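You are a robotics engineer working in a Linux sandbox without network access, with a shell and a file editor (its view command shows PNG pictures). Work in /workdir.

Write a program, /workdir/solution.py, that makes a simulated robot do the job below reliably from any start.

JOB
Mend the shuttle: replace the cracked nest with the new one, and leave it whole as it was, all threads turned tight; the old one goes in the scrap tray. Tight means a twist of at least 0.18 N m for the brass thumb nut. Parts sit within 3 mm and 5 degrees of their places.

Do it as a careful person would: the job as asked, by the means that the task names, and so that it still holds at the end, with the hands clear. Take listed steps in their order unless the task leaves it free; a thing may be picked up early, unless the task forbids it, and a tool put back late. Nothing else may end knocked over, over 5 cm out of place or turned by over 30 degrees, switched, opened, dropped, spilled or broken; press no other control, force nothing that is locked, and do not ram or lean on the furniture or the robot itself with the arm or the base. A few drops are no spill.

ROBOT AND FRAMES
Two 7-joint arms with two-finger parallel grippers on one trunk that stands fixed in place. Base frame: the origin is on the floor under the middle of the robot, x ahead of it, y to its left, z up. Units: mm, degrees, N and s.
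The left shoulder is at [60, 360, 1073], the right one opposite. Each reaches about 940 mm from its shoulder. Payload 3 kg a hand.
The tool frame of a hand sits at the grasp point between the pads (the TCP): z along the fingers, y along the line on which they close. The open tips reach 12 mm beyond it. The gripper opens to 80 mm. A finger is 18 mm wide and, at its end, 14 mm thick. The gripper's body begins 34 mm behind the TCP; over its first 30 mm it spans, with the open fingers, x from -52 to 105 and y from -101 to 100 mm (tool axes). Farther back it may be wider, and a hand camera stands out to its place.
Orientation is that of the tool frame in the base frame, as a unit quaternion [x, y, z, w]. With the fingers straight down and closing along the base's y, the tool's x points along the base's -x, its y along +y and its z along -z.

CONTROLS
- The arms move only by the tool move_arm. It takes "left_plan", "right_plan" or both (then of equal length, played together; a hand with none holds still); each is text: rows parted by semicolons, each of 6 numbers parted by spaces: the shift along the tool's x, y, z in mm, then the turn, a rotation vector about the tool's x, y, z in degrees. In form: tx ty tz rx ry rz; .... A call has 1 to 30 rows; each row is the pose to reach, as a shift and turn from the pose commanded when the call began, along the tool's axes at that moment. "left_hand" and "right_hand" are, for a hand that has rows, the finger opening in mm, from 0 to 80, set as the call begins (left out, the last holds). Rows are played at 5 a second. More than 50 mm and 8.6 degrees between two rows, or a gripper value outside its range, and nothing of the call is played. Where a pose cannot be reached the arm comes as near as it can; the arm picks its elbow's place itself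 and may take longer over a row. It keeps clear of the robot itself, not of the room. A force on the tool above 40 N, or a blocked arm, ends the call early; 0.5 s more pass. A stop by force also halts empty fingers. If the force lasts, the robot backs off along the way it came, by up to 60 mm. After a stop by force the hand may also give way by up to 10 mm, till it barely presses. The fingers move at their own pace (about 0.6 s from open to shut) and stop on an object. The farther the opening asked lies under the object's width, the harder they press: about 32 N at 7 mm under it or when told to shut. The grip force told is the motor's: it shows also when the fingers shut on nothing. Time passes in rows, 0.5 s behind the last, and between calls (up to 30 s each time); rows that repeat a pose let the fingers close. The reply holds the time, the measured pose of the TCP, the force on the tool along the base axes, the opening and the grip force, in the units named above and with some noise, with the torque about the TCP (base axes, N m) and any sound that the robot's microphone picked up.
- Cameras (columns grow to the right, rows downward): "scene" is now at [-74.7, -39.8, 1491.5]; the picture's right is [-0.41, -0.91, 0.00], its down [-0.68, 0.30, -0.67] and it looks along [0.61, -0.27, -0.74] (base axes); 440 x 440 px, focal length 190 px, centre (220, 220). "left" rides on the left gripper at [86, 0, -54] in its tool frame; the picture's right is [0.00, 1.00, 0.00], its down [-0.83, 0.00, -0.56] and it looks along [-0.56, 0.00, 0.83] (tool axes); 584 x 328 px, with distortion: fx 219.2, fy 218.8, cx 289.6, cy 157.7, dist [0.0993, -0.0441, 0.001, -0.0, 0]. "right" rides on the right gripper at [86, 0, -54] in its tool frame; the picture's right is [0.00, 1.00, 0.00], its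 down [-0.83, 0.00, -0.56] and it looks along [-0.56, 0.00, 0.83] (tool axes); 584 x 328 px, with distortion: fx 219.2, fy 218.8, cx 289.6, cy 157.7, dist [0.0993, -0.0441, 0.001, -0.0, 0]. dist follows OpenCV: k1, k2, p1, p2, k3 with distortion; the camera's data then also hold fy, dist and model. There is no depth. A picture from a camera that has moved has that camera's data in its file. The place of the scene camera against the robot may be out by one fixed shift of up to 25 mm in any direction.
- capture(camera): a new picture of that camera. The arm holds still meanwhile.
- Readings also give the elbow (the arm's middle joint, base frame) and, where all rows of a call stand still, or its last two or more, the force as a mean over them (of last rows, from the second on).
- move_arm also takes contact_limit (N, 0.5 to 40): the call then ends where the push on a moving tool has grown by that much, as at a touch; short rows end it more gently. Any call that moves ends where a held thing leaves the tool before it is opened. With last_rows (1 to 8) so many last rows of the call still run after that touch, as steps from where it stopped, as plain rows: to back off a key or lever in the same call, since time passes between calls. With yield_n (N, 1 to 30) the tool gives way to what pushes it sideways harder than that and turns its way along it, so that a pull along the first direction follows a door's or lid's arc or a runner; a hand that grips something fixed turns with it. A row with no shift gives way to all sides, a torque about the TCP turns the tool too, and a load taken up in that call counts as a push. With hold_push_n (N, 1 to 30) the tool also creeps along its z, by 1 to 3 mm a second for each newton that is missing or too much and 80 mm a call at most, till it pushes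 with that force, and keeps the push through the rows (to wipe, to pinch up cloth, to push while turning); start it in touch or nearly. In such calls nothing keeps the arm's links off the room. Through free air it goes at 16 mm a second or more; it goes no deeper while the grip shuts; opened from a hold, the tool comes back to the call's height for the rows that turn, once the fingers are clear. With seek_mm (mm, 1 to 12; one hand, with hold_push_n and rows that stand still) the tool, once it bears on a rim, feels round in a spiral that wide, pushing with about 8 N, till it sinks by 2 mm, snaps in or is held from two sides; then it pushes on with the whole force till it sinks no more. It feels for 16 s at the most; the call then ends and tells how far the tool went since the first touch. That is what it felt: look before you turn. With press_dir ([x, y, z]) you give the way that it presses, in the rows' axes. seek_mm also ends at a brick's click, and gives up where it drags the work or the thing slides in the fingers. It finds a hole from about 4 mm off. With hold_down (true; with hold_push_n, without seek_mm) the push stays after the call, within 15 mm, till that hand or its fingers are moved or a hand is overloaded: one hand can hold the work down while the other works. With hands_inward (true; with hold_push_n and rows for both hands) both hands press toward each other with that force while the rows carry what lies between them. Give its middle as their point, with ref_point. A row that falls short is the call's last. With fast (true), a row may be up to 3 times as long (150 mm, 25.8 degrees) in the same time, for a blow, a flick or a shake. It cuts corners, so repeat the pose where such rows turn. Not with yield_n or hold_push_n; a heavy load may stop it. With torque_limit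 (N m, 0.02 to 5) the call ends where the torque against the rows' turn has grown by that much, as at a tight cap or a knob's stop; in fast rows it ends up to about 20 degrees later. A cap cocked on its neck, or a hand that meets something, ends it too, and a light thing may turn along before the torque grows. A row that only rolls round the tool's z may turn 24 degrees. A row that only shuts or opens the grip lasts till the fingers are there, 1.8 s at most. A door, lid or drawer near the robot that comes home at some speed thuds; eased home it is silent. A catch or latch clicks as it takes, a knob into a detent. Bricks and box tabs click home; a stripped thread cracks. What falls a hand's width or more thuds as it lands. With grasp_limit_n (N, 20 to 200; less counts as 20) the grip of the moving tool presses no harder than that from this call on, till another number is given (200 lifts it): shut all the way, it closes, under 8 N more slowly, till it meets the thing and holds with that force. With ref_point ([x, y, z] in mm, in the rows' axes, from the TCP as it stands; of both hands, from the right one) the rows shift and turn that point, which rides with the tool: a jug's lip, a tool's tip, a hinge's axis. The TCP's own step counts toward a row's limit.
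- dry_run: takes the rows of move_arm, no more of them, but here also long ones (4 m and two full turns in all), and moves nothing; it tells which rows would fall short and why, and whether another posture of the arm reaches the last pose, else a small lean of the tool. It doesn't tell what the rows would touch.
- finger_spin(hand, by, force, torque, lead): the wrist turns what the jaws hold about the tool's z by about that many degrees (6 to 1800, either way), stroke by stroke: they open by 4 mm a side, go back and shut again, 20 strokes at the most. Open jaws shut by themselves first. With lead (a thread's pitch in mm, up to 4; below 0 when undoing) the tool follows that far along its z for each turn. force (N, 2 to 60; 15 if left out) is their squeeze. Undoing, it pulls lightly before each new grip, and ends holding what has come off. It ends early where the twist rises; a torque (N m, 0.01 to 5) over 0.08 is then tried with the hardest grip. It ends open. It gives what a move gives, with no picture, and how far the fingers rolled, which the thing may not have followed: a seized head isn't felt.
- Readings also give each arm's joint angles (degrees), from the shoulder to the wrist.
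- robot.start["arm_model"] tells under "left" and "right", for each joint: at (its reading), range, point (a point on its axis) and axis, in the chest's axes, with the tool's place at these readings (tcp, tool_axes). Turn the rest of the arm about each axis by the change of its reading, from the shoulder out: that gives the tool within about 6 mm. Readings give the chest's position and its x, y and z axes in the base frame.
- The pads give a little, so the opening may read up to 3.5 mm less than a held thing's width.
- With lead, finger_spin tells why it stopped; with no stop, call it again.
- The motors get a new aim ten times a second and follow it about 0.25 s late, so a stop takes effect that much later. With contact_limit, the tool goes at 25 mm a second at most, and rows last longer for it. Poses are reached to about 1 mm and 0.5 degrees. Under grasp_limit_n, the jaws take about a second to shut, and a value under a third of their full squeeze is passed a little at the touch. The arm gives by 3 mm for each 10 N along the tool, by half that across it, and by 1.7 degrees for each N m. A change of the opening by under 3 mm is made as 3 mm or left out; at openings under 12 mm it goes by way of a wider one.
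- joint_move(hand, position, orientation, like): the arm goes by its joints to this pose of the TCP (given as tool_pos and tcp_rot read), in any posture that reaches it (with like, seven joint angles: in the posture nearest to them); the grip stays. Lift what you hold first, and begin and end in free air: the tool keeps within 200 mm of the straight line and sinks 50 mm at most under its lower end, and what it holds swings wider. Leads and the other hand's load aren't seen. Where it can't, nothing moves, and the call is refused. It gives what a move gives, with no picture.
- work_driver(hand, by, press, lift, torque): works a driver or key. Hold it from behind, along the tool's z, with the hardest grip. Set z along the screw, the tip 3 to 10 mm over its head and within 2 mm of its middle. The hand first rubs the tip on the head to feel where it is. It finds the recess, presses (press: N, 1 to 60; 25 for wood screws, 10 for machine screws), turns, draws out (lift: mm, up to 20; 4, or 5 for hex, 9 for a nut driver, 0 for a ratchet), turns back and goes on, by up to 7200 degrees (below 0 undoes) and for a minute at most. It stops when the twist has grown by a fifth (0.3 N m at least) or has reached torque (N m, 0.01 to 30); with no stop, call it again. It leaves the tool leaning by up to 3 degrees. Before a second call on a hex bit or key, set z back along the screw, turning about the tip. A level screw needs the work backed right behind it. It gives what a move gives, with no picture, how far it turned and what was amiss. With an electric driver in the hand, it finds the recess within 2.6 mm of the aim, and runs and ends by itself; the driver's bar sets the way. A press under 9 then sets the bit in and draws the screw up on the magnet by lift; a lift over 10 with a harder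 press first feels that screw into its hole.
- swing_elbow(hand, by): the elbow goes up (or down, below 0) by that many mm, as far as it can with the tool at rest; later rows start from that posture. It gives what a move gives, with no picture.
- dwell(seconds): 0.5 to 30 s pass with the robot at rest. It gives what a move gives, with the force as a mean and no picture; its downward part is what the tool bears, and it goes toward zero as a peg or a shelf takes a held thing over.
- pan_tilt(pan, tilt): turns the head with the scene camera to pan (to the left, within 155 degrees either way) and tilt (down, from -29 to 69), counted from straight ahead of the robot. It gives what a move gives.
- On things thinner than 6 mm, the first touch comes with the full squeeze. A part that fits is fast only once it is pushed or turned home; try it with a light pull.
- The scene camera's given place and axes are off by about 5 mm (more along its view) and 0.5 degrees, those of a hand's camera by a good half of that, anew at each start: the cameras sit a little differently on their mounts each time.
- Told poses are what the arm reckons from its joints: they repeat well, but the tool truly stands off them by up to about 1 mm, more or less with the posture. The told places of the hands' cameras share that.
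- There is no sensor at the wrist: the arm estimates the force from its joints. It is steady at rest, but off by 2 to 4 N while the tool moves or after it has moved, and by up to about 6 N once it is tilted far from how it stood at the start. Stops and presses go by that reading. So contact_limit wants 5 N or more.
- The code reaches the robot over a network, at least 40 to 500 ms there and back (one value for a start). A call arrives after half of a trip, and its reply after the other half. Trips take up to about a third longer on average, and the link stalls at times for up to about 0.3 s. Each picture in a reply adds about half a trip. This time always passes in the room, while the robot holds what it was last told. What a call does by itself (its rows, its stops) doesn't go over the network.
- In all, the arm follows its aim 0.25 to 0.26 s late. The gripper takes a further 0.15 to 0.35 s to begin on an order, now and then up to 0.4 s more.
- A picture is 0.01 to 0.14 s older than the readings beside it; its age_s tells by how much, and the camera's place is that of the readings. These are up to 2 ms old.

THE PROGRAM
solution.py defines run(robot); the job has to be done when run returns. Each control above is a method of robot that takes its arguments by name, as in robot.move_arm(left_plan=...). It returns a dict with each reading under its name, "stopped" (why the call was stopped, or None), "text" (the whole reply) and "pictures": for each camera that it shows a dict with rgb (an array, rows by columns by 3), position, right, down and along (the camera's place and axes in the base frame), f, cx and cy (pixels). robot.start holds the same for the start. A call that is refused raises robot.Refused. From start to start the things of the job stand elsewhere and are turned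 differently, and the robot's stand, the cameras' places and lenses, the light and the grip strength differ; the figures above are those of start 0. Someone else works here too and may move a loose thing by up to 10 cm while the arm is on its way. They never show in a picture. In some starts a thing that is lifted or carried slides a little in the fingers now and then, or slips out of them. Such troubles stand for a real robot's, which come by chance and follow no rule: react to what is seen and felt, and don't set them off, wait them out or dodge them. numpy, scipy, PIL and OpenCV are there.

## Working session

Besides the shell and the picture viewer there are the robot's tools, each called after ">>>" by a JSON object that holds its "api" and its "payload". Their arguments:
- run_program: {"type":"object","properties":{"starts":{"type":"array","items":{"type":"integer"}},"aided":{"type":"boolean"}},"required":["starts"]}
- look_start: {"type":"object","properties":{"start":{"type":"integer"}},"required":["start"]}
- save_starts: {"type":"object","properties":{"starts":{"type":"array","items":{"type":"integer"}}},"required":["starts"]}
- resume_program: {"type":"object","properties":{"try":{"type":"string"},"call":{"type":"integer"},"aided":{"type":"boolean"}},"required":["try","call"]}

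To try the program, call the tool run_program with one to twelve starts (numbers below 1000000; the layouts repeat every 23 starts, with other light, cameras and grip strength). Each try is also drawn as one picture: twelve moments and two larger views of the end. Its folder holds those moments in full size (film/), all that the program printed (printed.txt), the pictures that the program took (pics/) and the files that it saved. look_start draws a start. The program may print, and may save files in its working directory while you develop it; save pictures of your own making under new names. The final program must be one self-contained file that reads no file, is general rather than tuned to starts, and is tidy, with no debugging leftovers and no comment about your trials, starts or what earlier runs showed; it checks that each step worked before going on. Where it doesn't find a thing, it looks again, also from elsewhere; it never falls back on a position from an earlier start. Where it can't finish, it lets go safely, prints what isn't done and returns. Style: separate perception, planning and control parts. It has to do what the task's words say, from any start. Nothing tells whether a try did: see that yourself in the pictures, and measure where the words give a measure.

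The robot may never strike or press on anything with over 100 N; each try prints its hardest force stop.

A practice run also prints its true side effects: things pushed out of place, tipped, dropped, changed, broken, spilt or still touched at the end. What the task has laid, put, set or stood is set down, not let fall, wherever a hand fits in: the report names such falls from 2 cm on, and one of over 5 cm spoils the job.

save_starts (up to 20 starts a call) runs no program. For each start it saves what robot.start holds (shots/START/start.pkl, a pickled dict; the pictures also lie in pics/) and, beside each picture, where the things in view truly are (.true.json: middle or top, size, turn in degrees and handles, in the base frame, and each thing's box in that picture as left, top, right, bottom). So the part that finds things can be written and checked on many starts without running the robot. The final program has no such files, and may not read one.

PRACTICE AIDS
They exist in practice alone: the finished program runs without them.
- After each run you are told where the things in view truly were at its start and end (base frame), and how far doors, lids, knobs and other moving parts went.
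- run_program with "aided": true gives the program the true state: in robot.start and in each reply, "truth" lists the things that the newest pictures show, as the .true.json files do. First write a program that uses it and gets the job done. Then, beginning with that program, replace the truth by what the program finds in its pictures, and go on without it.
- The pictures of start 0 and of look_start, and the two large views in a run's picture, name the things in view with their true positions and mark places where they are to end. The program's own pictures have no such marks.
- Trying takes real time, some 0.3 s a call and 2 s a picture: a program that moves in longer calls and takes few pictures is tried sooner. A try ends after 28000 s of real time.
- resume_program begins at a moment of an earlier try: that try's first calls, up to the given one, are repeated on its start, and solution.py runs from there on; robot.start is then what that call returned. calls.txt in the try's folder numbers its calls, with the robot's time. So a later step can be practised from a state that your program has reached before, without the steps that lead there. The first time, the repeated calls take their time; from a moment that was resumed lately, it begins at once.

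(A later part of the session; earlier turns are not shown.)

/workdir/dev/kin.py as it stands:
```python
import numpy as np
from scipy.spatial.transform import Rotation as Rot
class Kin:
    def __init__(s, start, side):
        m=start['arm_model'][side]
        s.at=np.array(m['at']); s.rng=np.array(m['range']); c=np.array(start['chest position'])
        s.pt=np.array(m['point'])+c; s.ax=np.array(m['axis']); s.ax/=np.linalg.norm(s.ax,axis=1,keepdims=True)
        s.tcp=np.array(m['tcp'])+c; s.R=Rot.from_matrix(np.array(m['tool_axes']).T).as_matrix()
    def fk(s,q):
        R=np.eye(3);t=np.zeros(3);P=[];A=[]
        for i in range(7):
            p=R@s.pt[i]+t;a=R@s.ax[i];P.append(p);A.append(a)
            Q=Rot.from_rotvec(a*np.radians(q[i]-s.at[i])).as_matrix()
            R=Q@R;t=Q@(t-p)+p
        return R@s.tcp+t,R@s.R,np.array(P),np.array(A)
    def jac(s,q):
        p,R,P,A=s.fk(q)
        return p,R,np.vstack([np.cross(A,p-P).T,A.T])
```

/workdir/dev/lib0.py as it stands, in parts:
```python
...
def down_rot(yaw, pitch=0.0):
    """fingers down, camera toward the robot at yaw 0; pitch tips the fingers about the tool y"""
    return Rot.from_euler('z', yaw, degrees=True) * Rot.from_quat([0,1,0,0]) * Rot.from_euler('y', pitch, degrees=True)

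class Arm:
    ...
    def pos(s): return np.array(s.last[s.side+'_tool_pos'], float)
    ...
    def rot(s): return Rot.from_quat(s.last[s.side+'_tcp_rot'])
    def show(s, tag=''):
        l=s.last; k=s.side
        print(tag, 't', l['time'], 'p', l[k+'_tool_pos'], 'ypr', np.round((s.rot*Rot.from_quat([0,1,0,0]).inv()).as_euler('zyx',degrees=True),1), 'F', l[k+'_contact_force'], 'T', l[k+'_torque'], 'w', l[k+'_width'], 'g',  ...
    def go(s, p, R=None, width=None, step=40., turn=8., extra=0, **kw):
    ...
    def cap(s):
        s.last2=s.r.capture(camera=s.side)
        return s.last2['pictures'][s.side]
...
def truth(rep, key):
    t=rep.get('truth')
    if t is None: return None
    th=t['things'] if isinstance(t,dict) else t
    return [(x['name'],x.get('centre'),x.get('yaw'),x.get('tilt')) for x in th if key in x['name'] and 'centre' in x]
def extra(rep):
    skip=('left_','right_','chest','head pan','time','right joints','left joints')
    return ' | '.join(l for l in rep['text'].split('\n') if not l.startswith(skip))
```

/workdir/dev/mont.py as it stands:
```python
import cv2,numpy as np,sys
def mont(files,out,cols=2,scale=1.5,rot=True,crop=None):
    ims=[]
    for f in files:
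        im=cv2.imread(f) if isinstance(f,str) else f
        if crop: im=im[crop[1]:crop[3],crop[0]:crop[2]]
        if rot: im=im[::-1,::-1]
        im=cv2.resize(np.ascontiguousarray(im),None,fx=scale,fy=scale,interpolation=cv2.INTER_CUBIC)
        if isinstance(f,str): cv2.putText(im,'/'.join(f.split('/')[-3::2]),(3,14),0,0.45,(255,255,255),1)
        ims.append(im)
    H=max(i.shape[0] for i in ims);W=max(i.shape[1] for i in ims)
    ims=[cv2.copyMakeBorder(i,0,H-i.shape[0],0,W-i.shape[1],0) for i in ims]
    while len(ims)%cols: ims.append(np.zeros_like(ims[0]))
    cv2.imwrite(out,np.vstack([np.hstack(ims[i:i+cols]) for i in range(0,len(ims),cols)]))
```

>>> {"api": "resume_program", "payload": {"try": "005_start0", "call": 76, "aided": true}}

```text
start 0: the program ran to its end; ended at 274 s after 22 calls; force stops 0; side effects: none; picture: runs/006_start0/film.png
truly, at the start (base frame, mm): new nest middle [642.0, -404.0, 732.0], turned 47.0 degrees; brass thumb nut middle [770.0, -207.0, 765.0], turned -90.0 degrees; brass thumb nut middle [770.0, -283.0, 765.0], turned -90.0 degrees; cracked nest middle [770.0, -245.0, 744.0], turned -90.0 degrees; scrap tray top [716.0, 1.0, 724.0], turned -91.0 degrees; white plug middle [605.0, 142.0, 726.0], turned 180.0 degrees; white plug middle [651.0, 142.0, 726.0], turned -180.0 degrees; scrap tray middle [716.0, 1.0, 740.0], turned -91.0 degrees; white test lead middle [628.0, 259.0, 722.0]; power lever middle [772.0, 257.0, 811.0], turned to -22.0 degrees (shut -22.0, open 22.0); green test lead middle [791.0, 106.0, 722.0]
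truly, at the end (base frame, mm): new nest middle [642.0, -404.0, 732.0], turned 47.0 degrees; brass thumb nut middle [770.0, -207.0, 765.0], turned -90.0 degrees; brass thumb nut middle [755.0, -272.0, 765.0], turned 39.0 degrees; cracked nest middle [770.0, -245.0, 744.0], turned -90.0 degrees; scrap tray top [716.0, 1.0, 724.0], turned -91.0 degrees; leaflet middle [1034.0, -202.0, 853.0], turned -72.0 degrees; scrap tray middle [716.0, 1.0, 740.0], turned -91.0 degrees; white test lead middle [628.0, 259.0, 722.0]; green test lead middle [791.0, 106.0, 722.0]; white plug middle [605.0, 142.0, 726.0], turned 180.0 degrees; green plug middle [908.0, 83.0, 726.0], turned -90.0 degrees; white plug middle [651.0, 142.0, 726.0], turned -180.0 degrees; green plug middle [908.0, 129.0, 726.0], turned -90.0 degrees
truly, parts that move: power lever turns from -22 (shut) to 22 (open) degrees: -22 at the start, -22 to -22 on the way, -22 at the end
 t 250.2 p [770.5, -283.5, 775.5] ypr [-94.5  -0.3  -0.2] F [-1.2, 0.3, 1.0] T [0.09, -0.18, -0.02] w 38.5 g 0.0 j [18.8, 53.6, -15.6, 83.5, 17.6, 45.0, 91.3] stop None
swing t 251.2 p [770.5, -283.0, 775.8] ypr [-94.8  -0.2  -0. ] F [-0.6, 0.2, -0.2] T [0.07, -0.11, 0.1] w 38.5 g 0.1 j [27.2, 56.4, -26.6, 82.6, 30.2, 47.9, 85.1] stop None
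 [347.0, -254.1, 1186.0]
spin t 261.8 p [769.6, -283.4, 781.3] ypr [-144.8   -0.2   -0.3] F [-0.4, 0.6, -0.4] T [0.13, -0.07, 0.09] w 26.8 g 18.3 j [-17.4, 56.9, 30.2, 82.9, -34.2, 49.3, -191.1] stop it has come off its thread and is still held
fingers rolled: -310.0 | strokes: 2 | stopped: it has come off its thread and is still held [361.9, -411.1, 1186.1]
[('brass thumb nut', [770.0, -207.0, 765.0], -90.0, 0), ('brass thumb nut', [770.0, -283.0, 777.0], 22.0, 0)]
lift t 263.6 p [769.3, -283.6, 811.7] ypr [-144.8   -0.2   -0.3] F [0.2, -0.1, -1.9] T [0.29, -0.01, 0.01] w 26.8 g 31.3 j [-18.4, 53.6, 31.5, 84.3, -33.0, 51.3, -191.5] stop None
[('brass thumb nut', [770.0, -207.0, 765.0], -90.0, 0), ('brass thumb nut', [769.0, -284.0, 807.0], 22.0, 0)]
[('brass thumb nut', [770.0, -207.0, 765.0], -90.0, 0), ('brass thumb nut', [769.0, -281.0, 809.0], 39.0, 0)]
down t 268.3 p [754.5, -272.0, 802.2] ypr [-127.6   -0.4   -0.2] F [-1.2, 0.0, -0.8] T [0.15, -0.13, 0.09] w 26.8 g 31.4 j [-20.5, 53.7, 34.3, 88.0, -36.8, 49.7, -205.3] stop stopped in row 1 (right hand): the arm was blocked (forearm on something outside); the commanded pose is now the measured one
[('brass thumb nut', [770.0, -207.0, 765.0], -90.0, 0), ('brass thumb nut', [754.0, -272.0, 798.0], 39.0, 0)]
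open t 270.4 p [754.5, -271.8, 802.3] ypr [-127.4   -0.4   -0.2] F [-1.3, 0.0, -0.3] T [0.16, -0.16, 0.09] w 44.7 g 0.1 j [-20.5, 53.7, 34.3, 88.0, -36.8, 49.7, -205.5] stop None
[('brass thumb nut', [770.0, -207.0, 765.0], -90.0, 0), ('brass thumb nut', [755.0, -272.0, 765.0], 39.0, 0)]
look t 274.1 p [760.7, -261.5, 801.9] ypr [-125.5   -0.7   -0.4] F [0.7, -0.6, -2.1] T [0.16, 0.0, 0.12] w 44.7 g 0.1 j [-19.3, 54.9, 34.5, 86.0, -37.7, 50.4, -206.4] stop stopped in row 2 (right hand): the arm was blocked (forearm on something outside); the commanded pose is now the measured one
```

```bash
cd /workdir; d=$(ls -d runs/* | tail -1); cut -c1-260 $d/printed.txt; ls $d/pics/*.png
```

```text
 t 250.2 p [770.5, -283.5, 775.5] ypr [-94.5  -0.3  -0.2] F [-1.2, 0.3, 1.0] T [0.09, -0.18, -0.02] w 38.5 g 0.0 j [18.8, 53.6, -15.6, 83.5, 17.6, 45.0, 91.3] stop None
swing t 251.2 p [770.5, -283.0, 775.8] ypr [-94.8  -0.2  -0. ] F [-0.6, 0.2, -0.2] T [0.07, -0.11, 0.1] w 38.5 g 0.1 j [27.2, 56.4, -26.6, 82.6, 30.2, 47.9, 85.1] stop None
 [347.0, -254.1, 1186.0]
spin t 261.8 p [769.6, -283.4, 781.3] ypr [-144.8   -0.2   -0.3] F [-0.4, 0.6, -0.4] T [0.13, -0.07, 0.09] w 26.8 g 18.3 j [-17.4, 56.9, 30.2, 82.9, -34.2, 49.3, -191.1] stop it has come off its thread and is still held
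fingers rolled: -310.0 | strokes: 2 | stopped: it has come off its thread and is still held [361.9, -411.1, 1186.1]
[('brass thumb nut', [770.0, -207.0, 765.0], -90.0, 0), ('brass thumb nut', [770.0, -283.0, 777.0], 22.0, 0)]
lift t 263.6 p [769.3, -283.6, 811.7] ypr [-144.8   -0.2   -0.3] F [0.2, -0.1, -1.9] T [0.29, -0.01, 0.01] w 26.8 g 31.3 j [-18.4, 53.6, 31.5, 84.3, -33.0, 51.3, -191.5] stop None
[('brass thumb nut', [770.0, -207.0, 765.0], -90.0, 0), ('brass thumb nut', [769.0, -284.0, 807.0], 22.0, 0)]
[('brass thumb nut', [770.0, -207.0, 765.0], -90.0, 0), ('brass thumb nut', [769.0, -281.0, 809.0], 39.0, 0)]
down t 268.3 p [754.5, -272.0, 802.2] ypr [-127.6   -0.4   -0.2] F [-1.2, 0.0, -0.8] T [0.15, -0.13, 0.09] w 26.8 g 31.4 j [-20.5, 53.7, 34.3, 88.0, -36.8, 49.7, -205.3] stop stopped in row 1 (right hand): the arm was blocked (forearm on something outside); th
[('brass thumb nut', [770.0, -207.0, 765.0], -90.0, 0), ('brass thumb nut', [754.0, -272.0, 798.0], 39.0, 0)]
open t 270.4 p [754.5, -271.8, 802.3] ypr [-127.4   -0.4   -0.2] F [-1.3, 0.0, -0.3] T [0.16, -0.16, 0.09] w 44.7 g 0.1 j [-20.5, 53.7, 34.3, 88.0, -36.8, 49.7, -205.5] stop None
[('brass thumb nut', [770.0, -207.0, 765.0], -90.0, 0), ('brass thumb nut', [755.0, -272.0, 765.0], 39.0, 0)]
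look t 274.1 p [760.7, -261.5, 801.9] ypr [-125.5   -0.7   -0.4] F [0.7, -0.6, -2.1] T [0.16, 0.0, 0.12] w 44.7 g 0.1 j [-19.3, 54.9, 34.5, 86.0, -37.7, 50.4, -206.4] stop stopped in row 2 (right hand): the arm was blocked (forearm on something outside); the c
runs/006_start0/pics/104_right.png
runs/006_start0/pics/106_right.png
runs/006_start0/pics/108_right.png
runs/006_start0/pics/110_right.png
runs/006_start0/pics/112_right.png
runs/006_start0/pics/114_right.png
runs/006_start0/pics/116_right.png
runs/006_start0/pics/118_right.png
runs/006_start0/pics/120_right.png
runs/006_start0/pics/122_right.png
```

```bash
cd /workdir; python3 -c "
import sys,glob; sys.path.insert(0,'dev')
from mont import mont
P='runs/006_start0/pics/%03d_right.png'
mont([P%i for i in (104,106,110,122)],'tmp/b.png',scale=3.5,cols=2,crop=(170,70,420,290))
"
```

```text
(no output)
```

View /workdir/tmp/b.png

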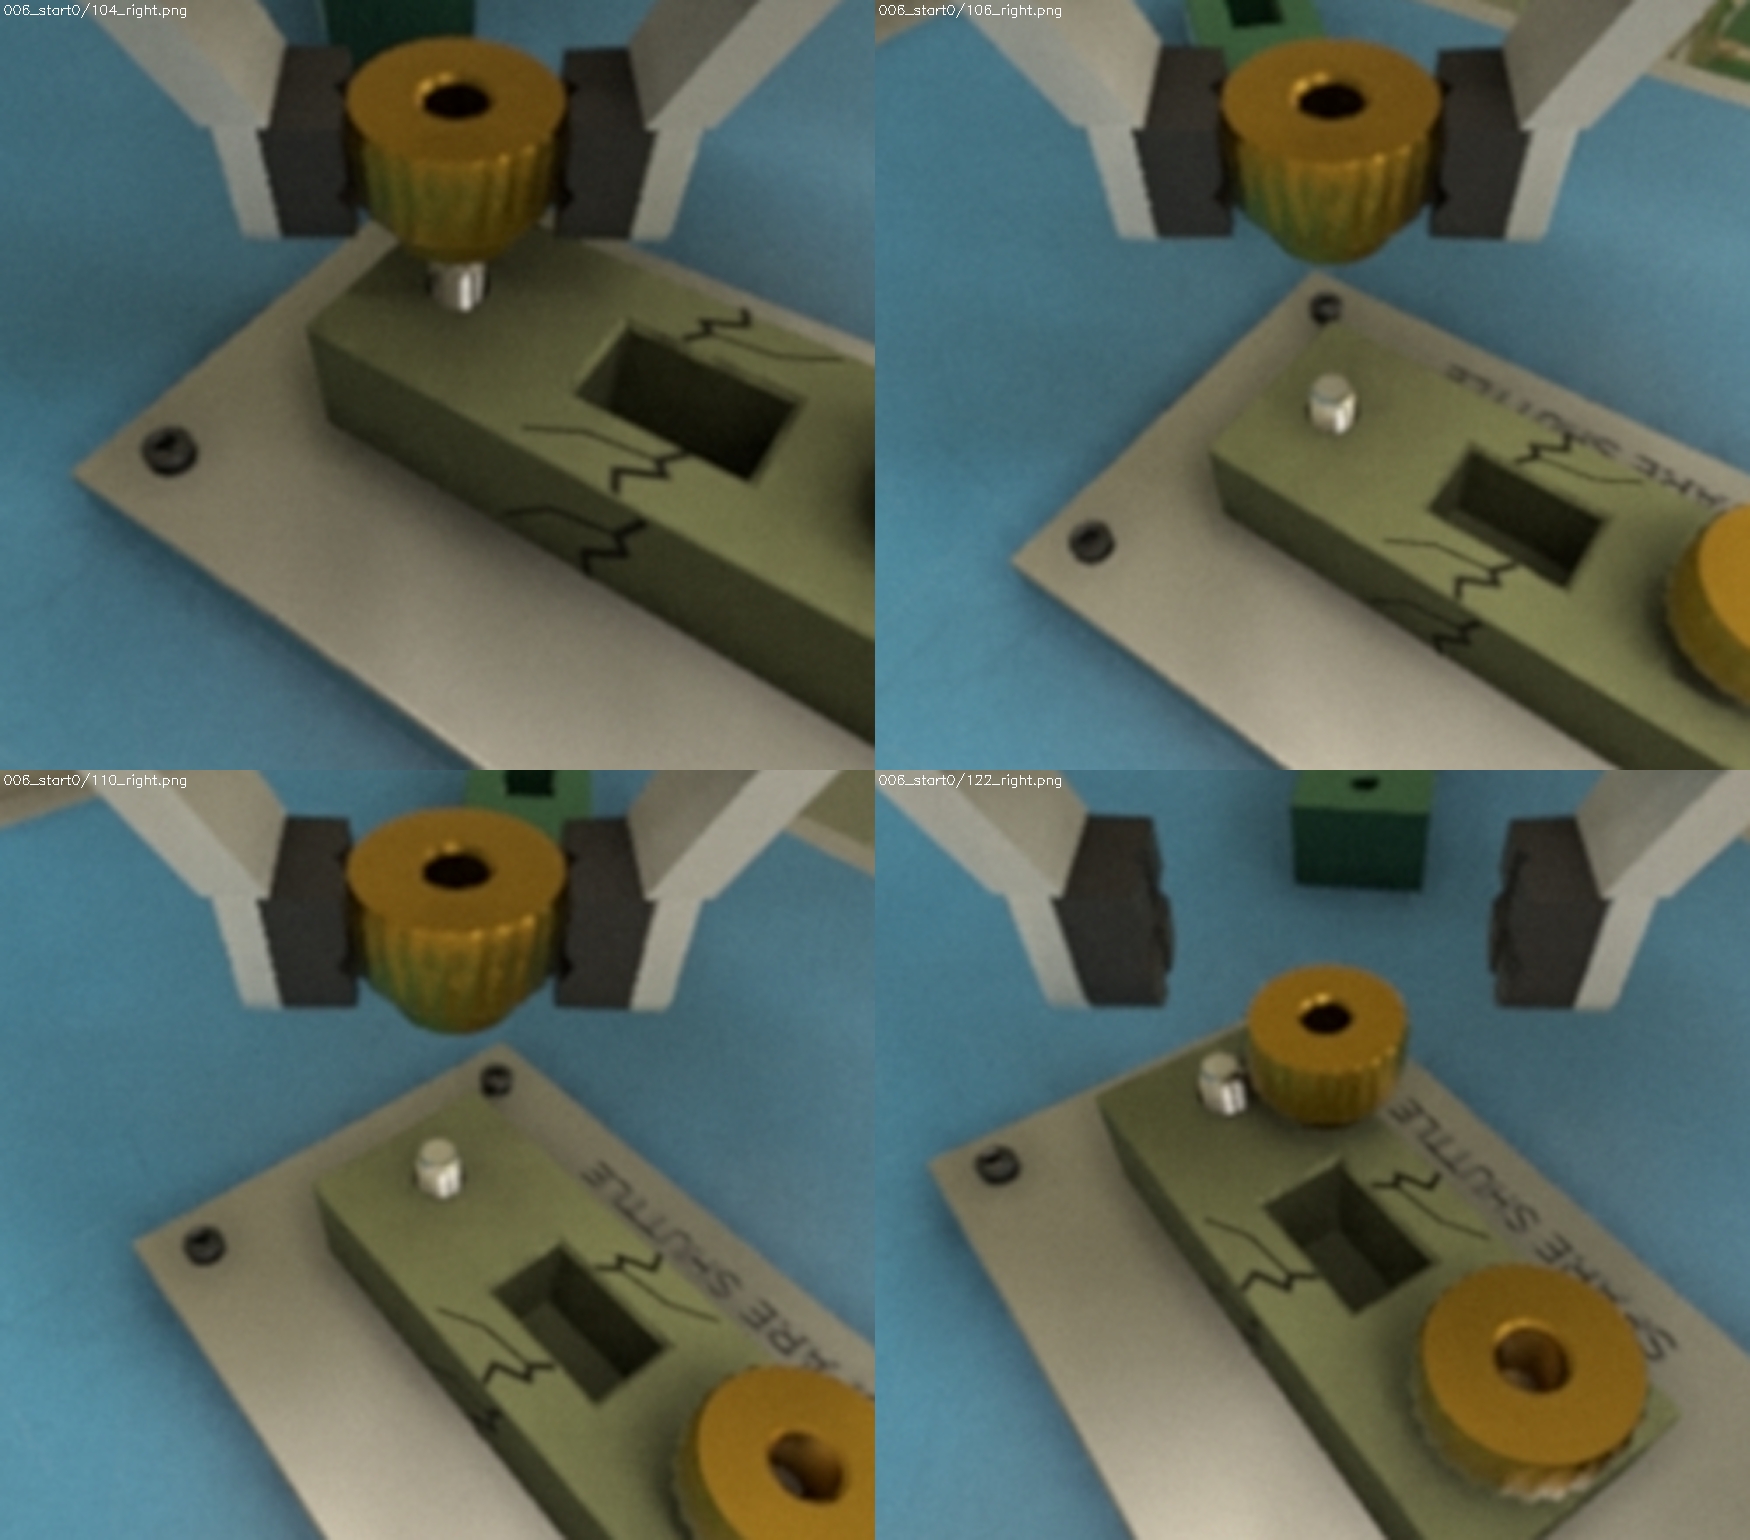

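```bash
cd /workdir; cat dev/kin.py >> dev/lib0.py; cat >> dev/lib0.py <<'E'

def ik(k,p,R,q0,j3):
    q=np.array(q0,float); q[2]=j3; free=[0,1,3,4,5,6]
    for i in range(100):
        pp,RR,J=k.jac(q)
        e=np.r_[(p-pp)/300,Rot.from_matrix(R.as_matrix()@RR.T).as_rotvec()]
        if np.linalg.norm(e)<1e-5: break
        J=J[:,free].copy(); J[:3]/=300
        d=J.T@np.linalg.solve(J@J.T+1e-3*np.eye(6),e); d*=min(1,0.2/np.abs(d).max())
        q[free]+=np.degrees(d)
    return q,np.linalg.norm(e)
def raw(a,rows,width=None,tag='',**kw):
    d={a.side+'_plan':'; '.join(' '.join('%.3f'%v for v in r) for r in rows)}
    if width is not None: d[a.side+'_hand']=width
    a.last=a.r.move_arm(**d,**kw); a.show(tag); e=extra(a.last)
    if e: print('      ',e)
    if 'blocked' in e: raise SystemExit
    return a.last
Z=[0]*6
def roll(total,lead=0,step=24):
    n=int(np.ceil(abs(total)/step)); return [[0,0,lead*total*(i+1)/n/360,0,0,total*(i+1)/n] for i in range(n)]
def yaw_of(a): return (a.rot*Rot.from_quat([0,1,0,0]).inv()).as_euler('zyx',degrees=True)[0]
E
cat dev/lib0.py > solution.py; cat >> solution.py <<'E'
import time
def undo(a,xy,park):
    a.go([*xy,820],down_rot(-100),width=40); a.show('above')
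    a.go([*xy,771],contact_limit=8); a.show('at')
    a.go([*xy,771],down_rot(-100)); a.show('corr')
    a.go([*xy,771],down_rot(-100)); a.show('corr')
    for k in range(14):
        raw(a,[Z],0,'grip')
        if k==0:
            for j in range(6): raw(a,[[0,0,0,0,0,-3]],tag='loosen')
            raw(a,roll(-202,1.25),tag='turn')
        else: raw(a,roll(-220,1.25),tag='turn')
        if k>=7:
            z=a.pos[2]
            raw(a,[[0,0,-2*(i+1),0,0,0] for i in range(6)],tag='pull',contact_limit=6)
            a.cap(); print(truth(a.last2,'nut'))
            if not a.last['stopped']: break
            raw(a,[Z]+roll(220),38,'back')
            a.go([*xy,z],down_rot(-100)); a.show('corr')
        else: raw(a,[Z]+roll(220),38,'back')
    a.go([*xy,785]); a.cap()
    a.go([*park,785],down_rot(30)); a.cap()
    a.go([*park,742]); a.cap(); a.show('over')
    a.go([*park,728],contact_limit=6,step=2); a.show('down'); a.cap(); print(truth(a.last2,'nut'))
    raw(a,[Z],44,'open'); a.cap(); print(truth(a.last2,'nut'))
    a.go([*park,820]); a.cap()
    a.go([*park,820],down_rot(-30))

def run(robot):
    a=Arm(robot,'right'); l=Arm(robot,'left'); k=Kin(robot.start,'right')
    l.go([480,300,1050])
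    a.last=l.last
    a.go([700,-260,900],down_rot(0)); a.show()
    q,e=ik(k,a.pos,a.rot,a.last['right_joint angles'],-15); print(q,e)
    a.last=robot.joint_move(hand='right',position=list(a.pos),orientation=list(a.rot.as_quat()),like=list(q)); a.show('jm'); print(extra(a.last))
    undo(a,[770,-283],[660,-280])
    undo(a,[770,-207],[660,-200])
    a.go([770,-245,830],down_rot(90),width=56); a.show(); a.cap()
    a.go([770,-245,748],contact_limit=8); a.show(); a.cap()
    raw(a,[Z],0,'grip'); a.cap()
    a.go([770,-245,790],contact_limit=15); a.show('lift'); a.cap(); print(truth(a.last2,'cracked'))
    a.go([770,-245,815]); a.cap()
    a.go([716,0,815],down_rot(0)); a.show(); a.cap()
    a.go([716,0,750]); a.cap()
    a.go([716,0,730],contact_limit=6,step=2); a.show('down')
    raw(a,[Z],52,'open'); a.cap(); print(truth(a.last2,'cracked'))
    a.go([716,0,830]); a.cap()
    a.go([642,-404,830],down_rot(47),width=64); a.show(); a.cap()
    a.go([642,-404,736],contact_limit=8); a.show(); a.cap()
    raw(a,[Z],0,'grip'); a.cap()
    a.go([642,-404,790]); a.cap(); print(truth(a.last2,'new'))
    a.go([770,-245,795],down_rot(90)); a.show(); a.cap(); print(truth(a.last2,'new'))
    a.go([770,-245,786],down_rot(90)); a.show(); a.cap(); print(truth(a.last2,'new'))
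E
```

```text
(no output)
```

>>> {"api": "run_program", "payload": {"starts": [0], "aided": true}}

```text
start 0: the program ran to its end; ended at 212 s after 142 calls; force stops 0; side effects: nest new is still touched; picture: runs/007_start0/film.png
truly, at the start (base frame, mm): new nest middle [642.0, -404.0, 732.0], turned 47.0 degrees; brass thumb nut middle [770.0, -207.0, 765.0], turned -90.0 degrees; brass thumb nut middle [770.0, -283.0, 765.0], turned -90.0 degrees; cracked nest middle [770.0, -245.0, 744.0], turned -90.0 degrees; scrap tray top [716.0, 1.0, 724.0], turned -91.0 degrees; white plug middle [605.0, 142.0, 726.0], turned 180.0 degrees; white plug middle [651.0, 142.0, 726.0], turned -180.0 degrees; scrap tray middle [716.0, 1.0, 740.0], turned -91.0 degrees; white test lead middle [628.0, 259.0, 722.0]; power lever middle [772.0, 257.0, 811.0], turned to -22.0 degrees (shut -22.0, open 22.0); green test lead middle [791.0, 106.0, 722.0]
truly, at the end (base frame, mm): new nest middle [769.0, -244.0, 782.0], turned 90.0 degrees; brass thumb nut middle [660.0, -200.0, 729.0], turned -1.0 degrees; brass thumb nut middle [659.0, -280.0, 729.0], turned 0.0 degrees; cracked nest middle [716.0, 0.0, 736.0], turned -180.0 degrees; scrap tray top [716.0, 1.0, 724.0], turned -91.0 degrees; scrap tray middle [716.0, 1.0, 740.0], turned -91.0 degrees; leaflet middle [1034.0, -202.0, 853.0], turned -72.0 degrees; green test lead middle [791.0, 106.0, 722.0]; green plug middle [908.0, 83.0, 726.0], turned -90.0 degrees; white test lead middle [628.0, 259.0, 722.0]; white plug middle [605.0, 142.0, 726.0], turned 180.0 degrees; white plug middle [651.0, 142.0, 726.0], turned -180.0 degrees; green plug middle [908.0, 129.0, 726.0], turned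 -90.0 degrees
truly, parts that move: power lever turns from -22 (shut) to 22 (open) degrees: -22 at the start, -22 to -22 on the way, -22 at the end
ne
[('brass thumb nut', [660.0, -200.0, 729.0], -1.0, 0), ('brass thumb nut', [659.0, -280.0, 729.0], 0.0, 0)]
 t 181.2 p [769.7, -244.4, 830.6] ypr [90.4  0.2 -0.2] F [-2.3, 0.7, 1.1] T [0.06, -0.31, 0.13] w 55.6 g 0.0 j [1.6, 47.7, 9.7, 83.7, -9.6, 49.7, -76.0] stop None
 t 185.2 p [770.3, -244.5, 747.2] ypr [90.2  0.2 -0.2] F [0.6, 0.9, -0.4] T [0.12, 0.04, 0.15] w 55.6 g 0.0 j [3.5, 57.0, 7.3, 80.0, -9.0, 43.8, -76.1] stop None
grip t 186.9 p [770.3, -244.5, 747.4] ypr [90.2  0.2 -0.2] F [1.2, 1.1, -0.3] T [0.11, 0.07, 0.18] w 39.8 g 32.0 j [3.5, 56.9, 7.3, 80.1, -9.0, 43.8, -76.2] stop None
lift t 189.3 p [770.2, -245.3, 790.0] ypr [90.2  0.2 -0.2] F [-0.9, 3.2, -2.8] T [-0.25, -0.14, 0.03] w 39.8 g 31.8 j [2.9, 51.9, 7.9, 82.4, -8.8, 46.5, -76.3] stop None
[('cracked nest', [770.0, -246.0, 787.0], -90.0, 0)]
 t 193.6 p [715.3, 0.4, 815.0] ypr [ 0.2 -0.3  0.1] F [0.0, 0.3, -2.7] T [0.1, -0.11, 0.01] w 39.8 g 31.4 j [33.0, 54.3, -5.8, 73.6, 5.9, 52.1, 25.8] stop None
down t 197.0 p [715.9, -0.3, 739.8] ypr [ 0.2 -0.2  0. ] F [-1.3, -0.3, 0.1] T [0.15, -0.15, 0.19] w 39.8 g 32.2 j [32.3, 63.3, -5.1, 68.9, 6.0, 48.0, 25.8] stop stopped in row 8 (right hand): the force on the tool changed by as much as was asked; the commanded pose now lies on the row's line, as far along as the tool got
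open t 198.0 p [715.8, -0.2, 739.8] ypr [ 0.2 -0.2  0. ] F [-1.3, 0.0, 0.0] T [0.1, -0.22, 0.17] w 51.7 g 0.1 j [32.3, 63.3, -5.1, 68.9, 6.0, 47.9, 25.8] stop None
[('cracked nest', [716.0, 0.0, 736.0], -180.0, 0)]
 t 202.1 p [641.0, -403.0, 829.7] ypr [47.2 -0.3  0.1] F [0.7, -0.4, -0.5] T [0.13, 0.02, 0.12] w 63.7 g 0.0 j [-4.5, 27.3, 0.2, 120.3, 0.2, 32.2, -51.7] stop None
 t 206.6 p [641.5, -404.3, 736.4] ypr [47.  -0.2  0.1] F [-1.7, 0.2, -0.4] T [0.13, -0.22, 0.1] w 63.7 g 0.1 j [-3.4, 39.9, -0.9, 116.7, 1.7, 23.2, -52.5] stop None
grip t 208.4 p [641.6, -404.4, 736.1] ypr [47.  -0.2  0.1] F [-1.3, -0.1, -0.2] T [0.12, -0.16, 0.11] w 39.8 g 32.1 j [-3.4, 40.0, -0.8, 116.6, 1.7, 23.2, -52.6] stop None
[('new nest', [643.0, -404.0, 786.0], 47.0, 0)]
 t 211.3 p [770.7, -244.9, 795.0] ypr [90.2  0.2 -0. ] F [-1.3, -1.7, -0.5] T [0.28, -0.15, 0.1] w 39.8 g 32.4 j [2.4, 51.5, 8.6, 82.5, -9.2, 46.9, -76.0] stop None
[('new nest', [770.0, -244.0, 791.0], 90.0, 0)]
 t 212.2 p [769.5, -244.6, 786.4] ypr [89.9  0.2  0. ] F [0.5, -0.8, -1.6] T [0.21, -0.02, 0.03] w 39.8 g 31.4 j [2.4, 52.2, 8.5, 82.5, -9.3, 46.0, -75.7] stop None
[('new nest', [769.0, -244.0, 782.0], 90.0, 0)]
```

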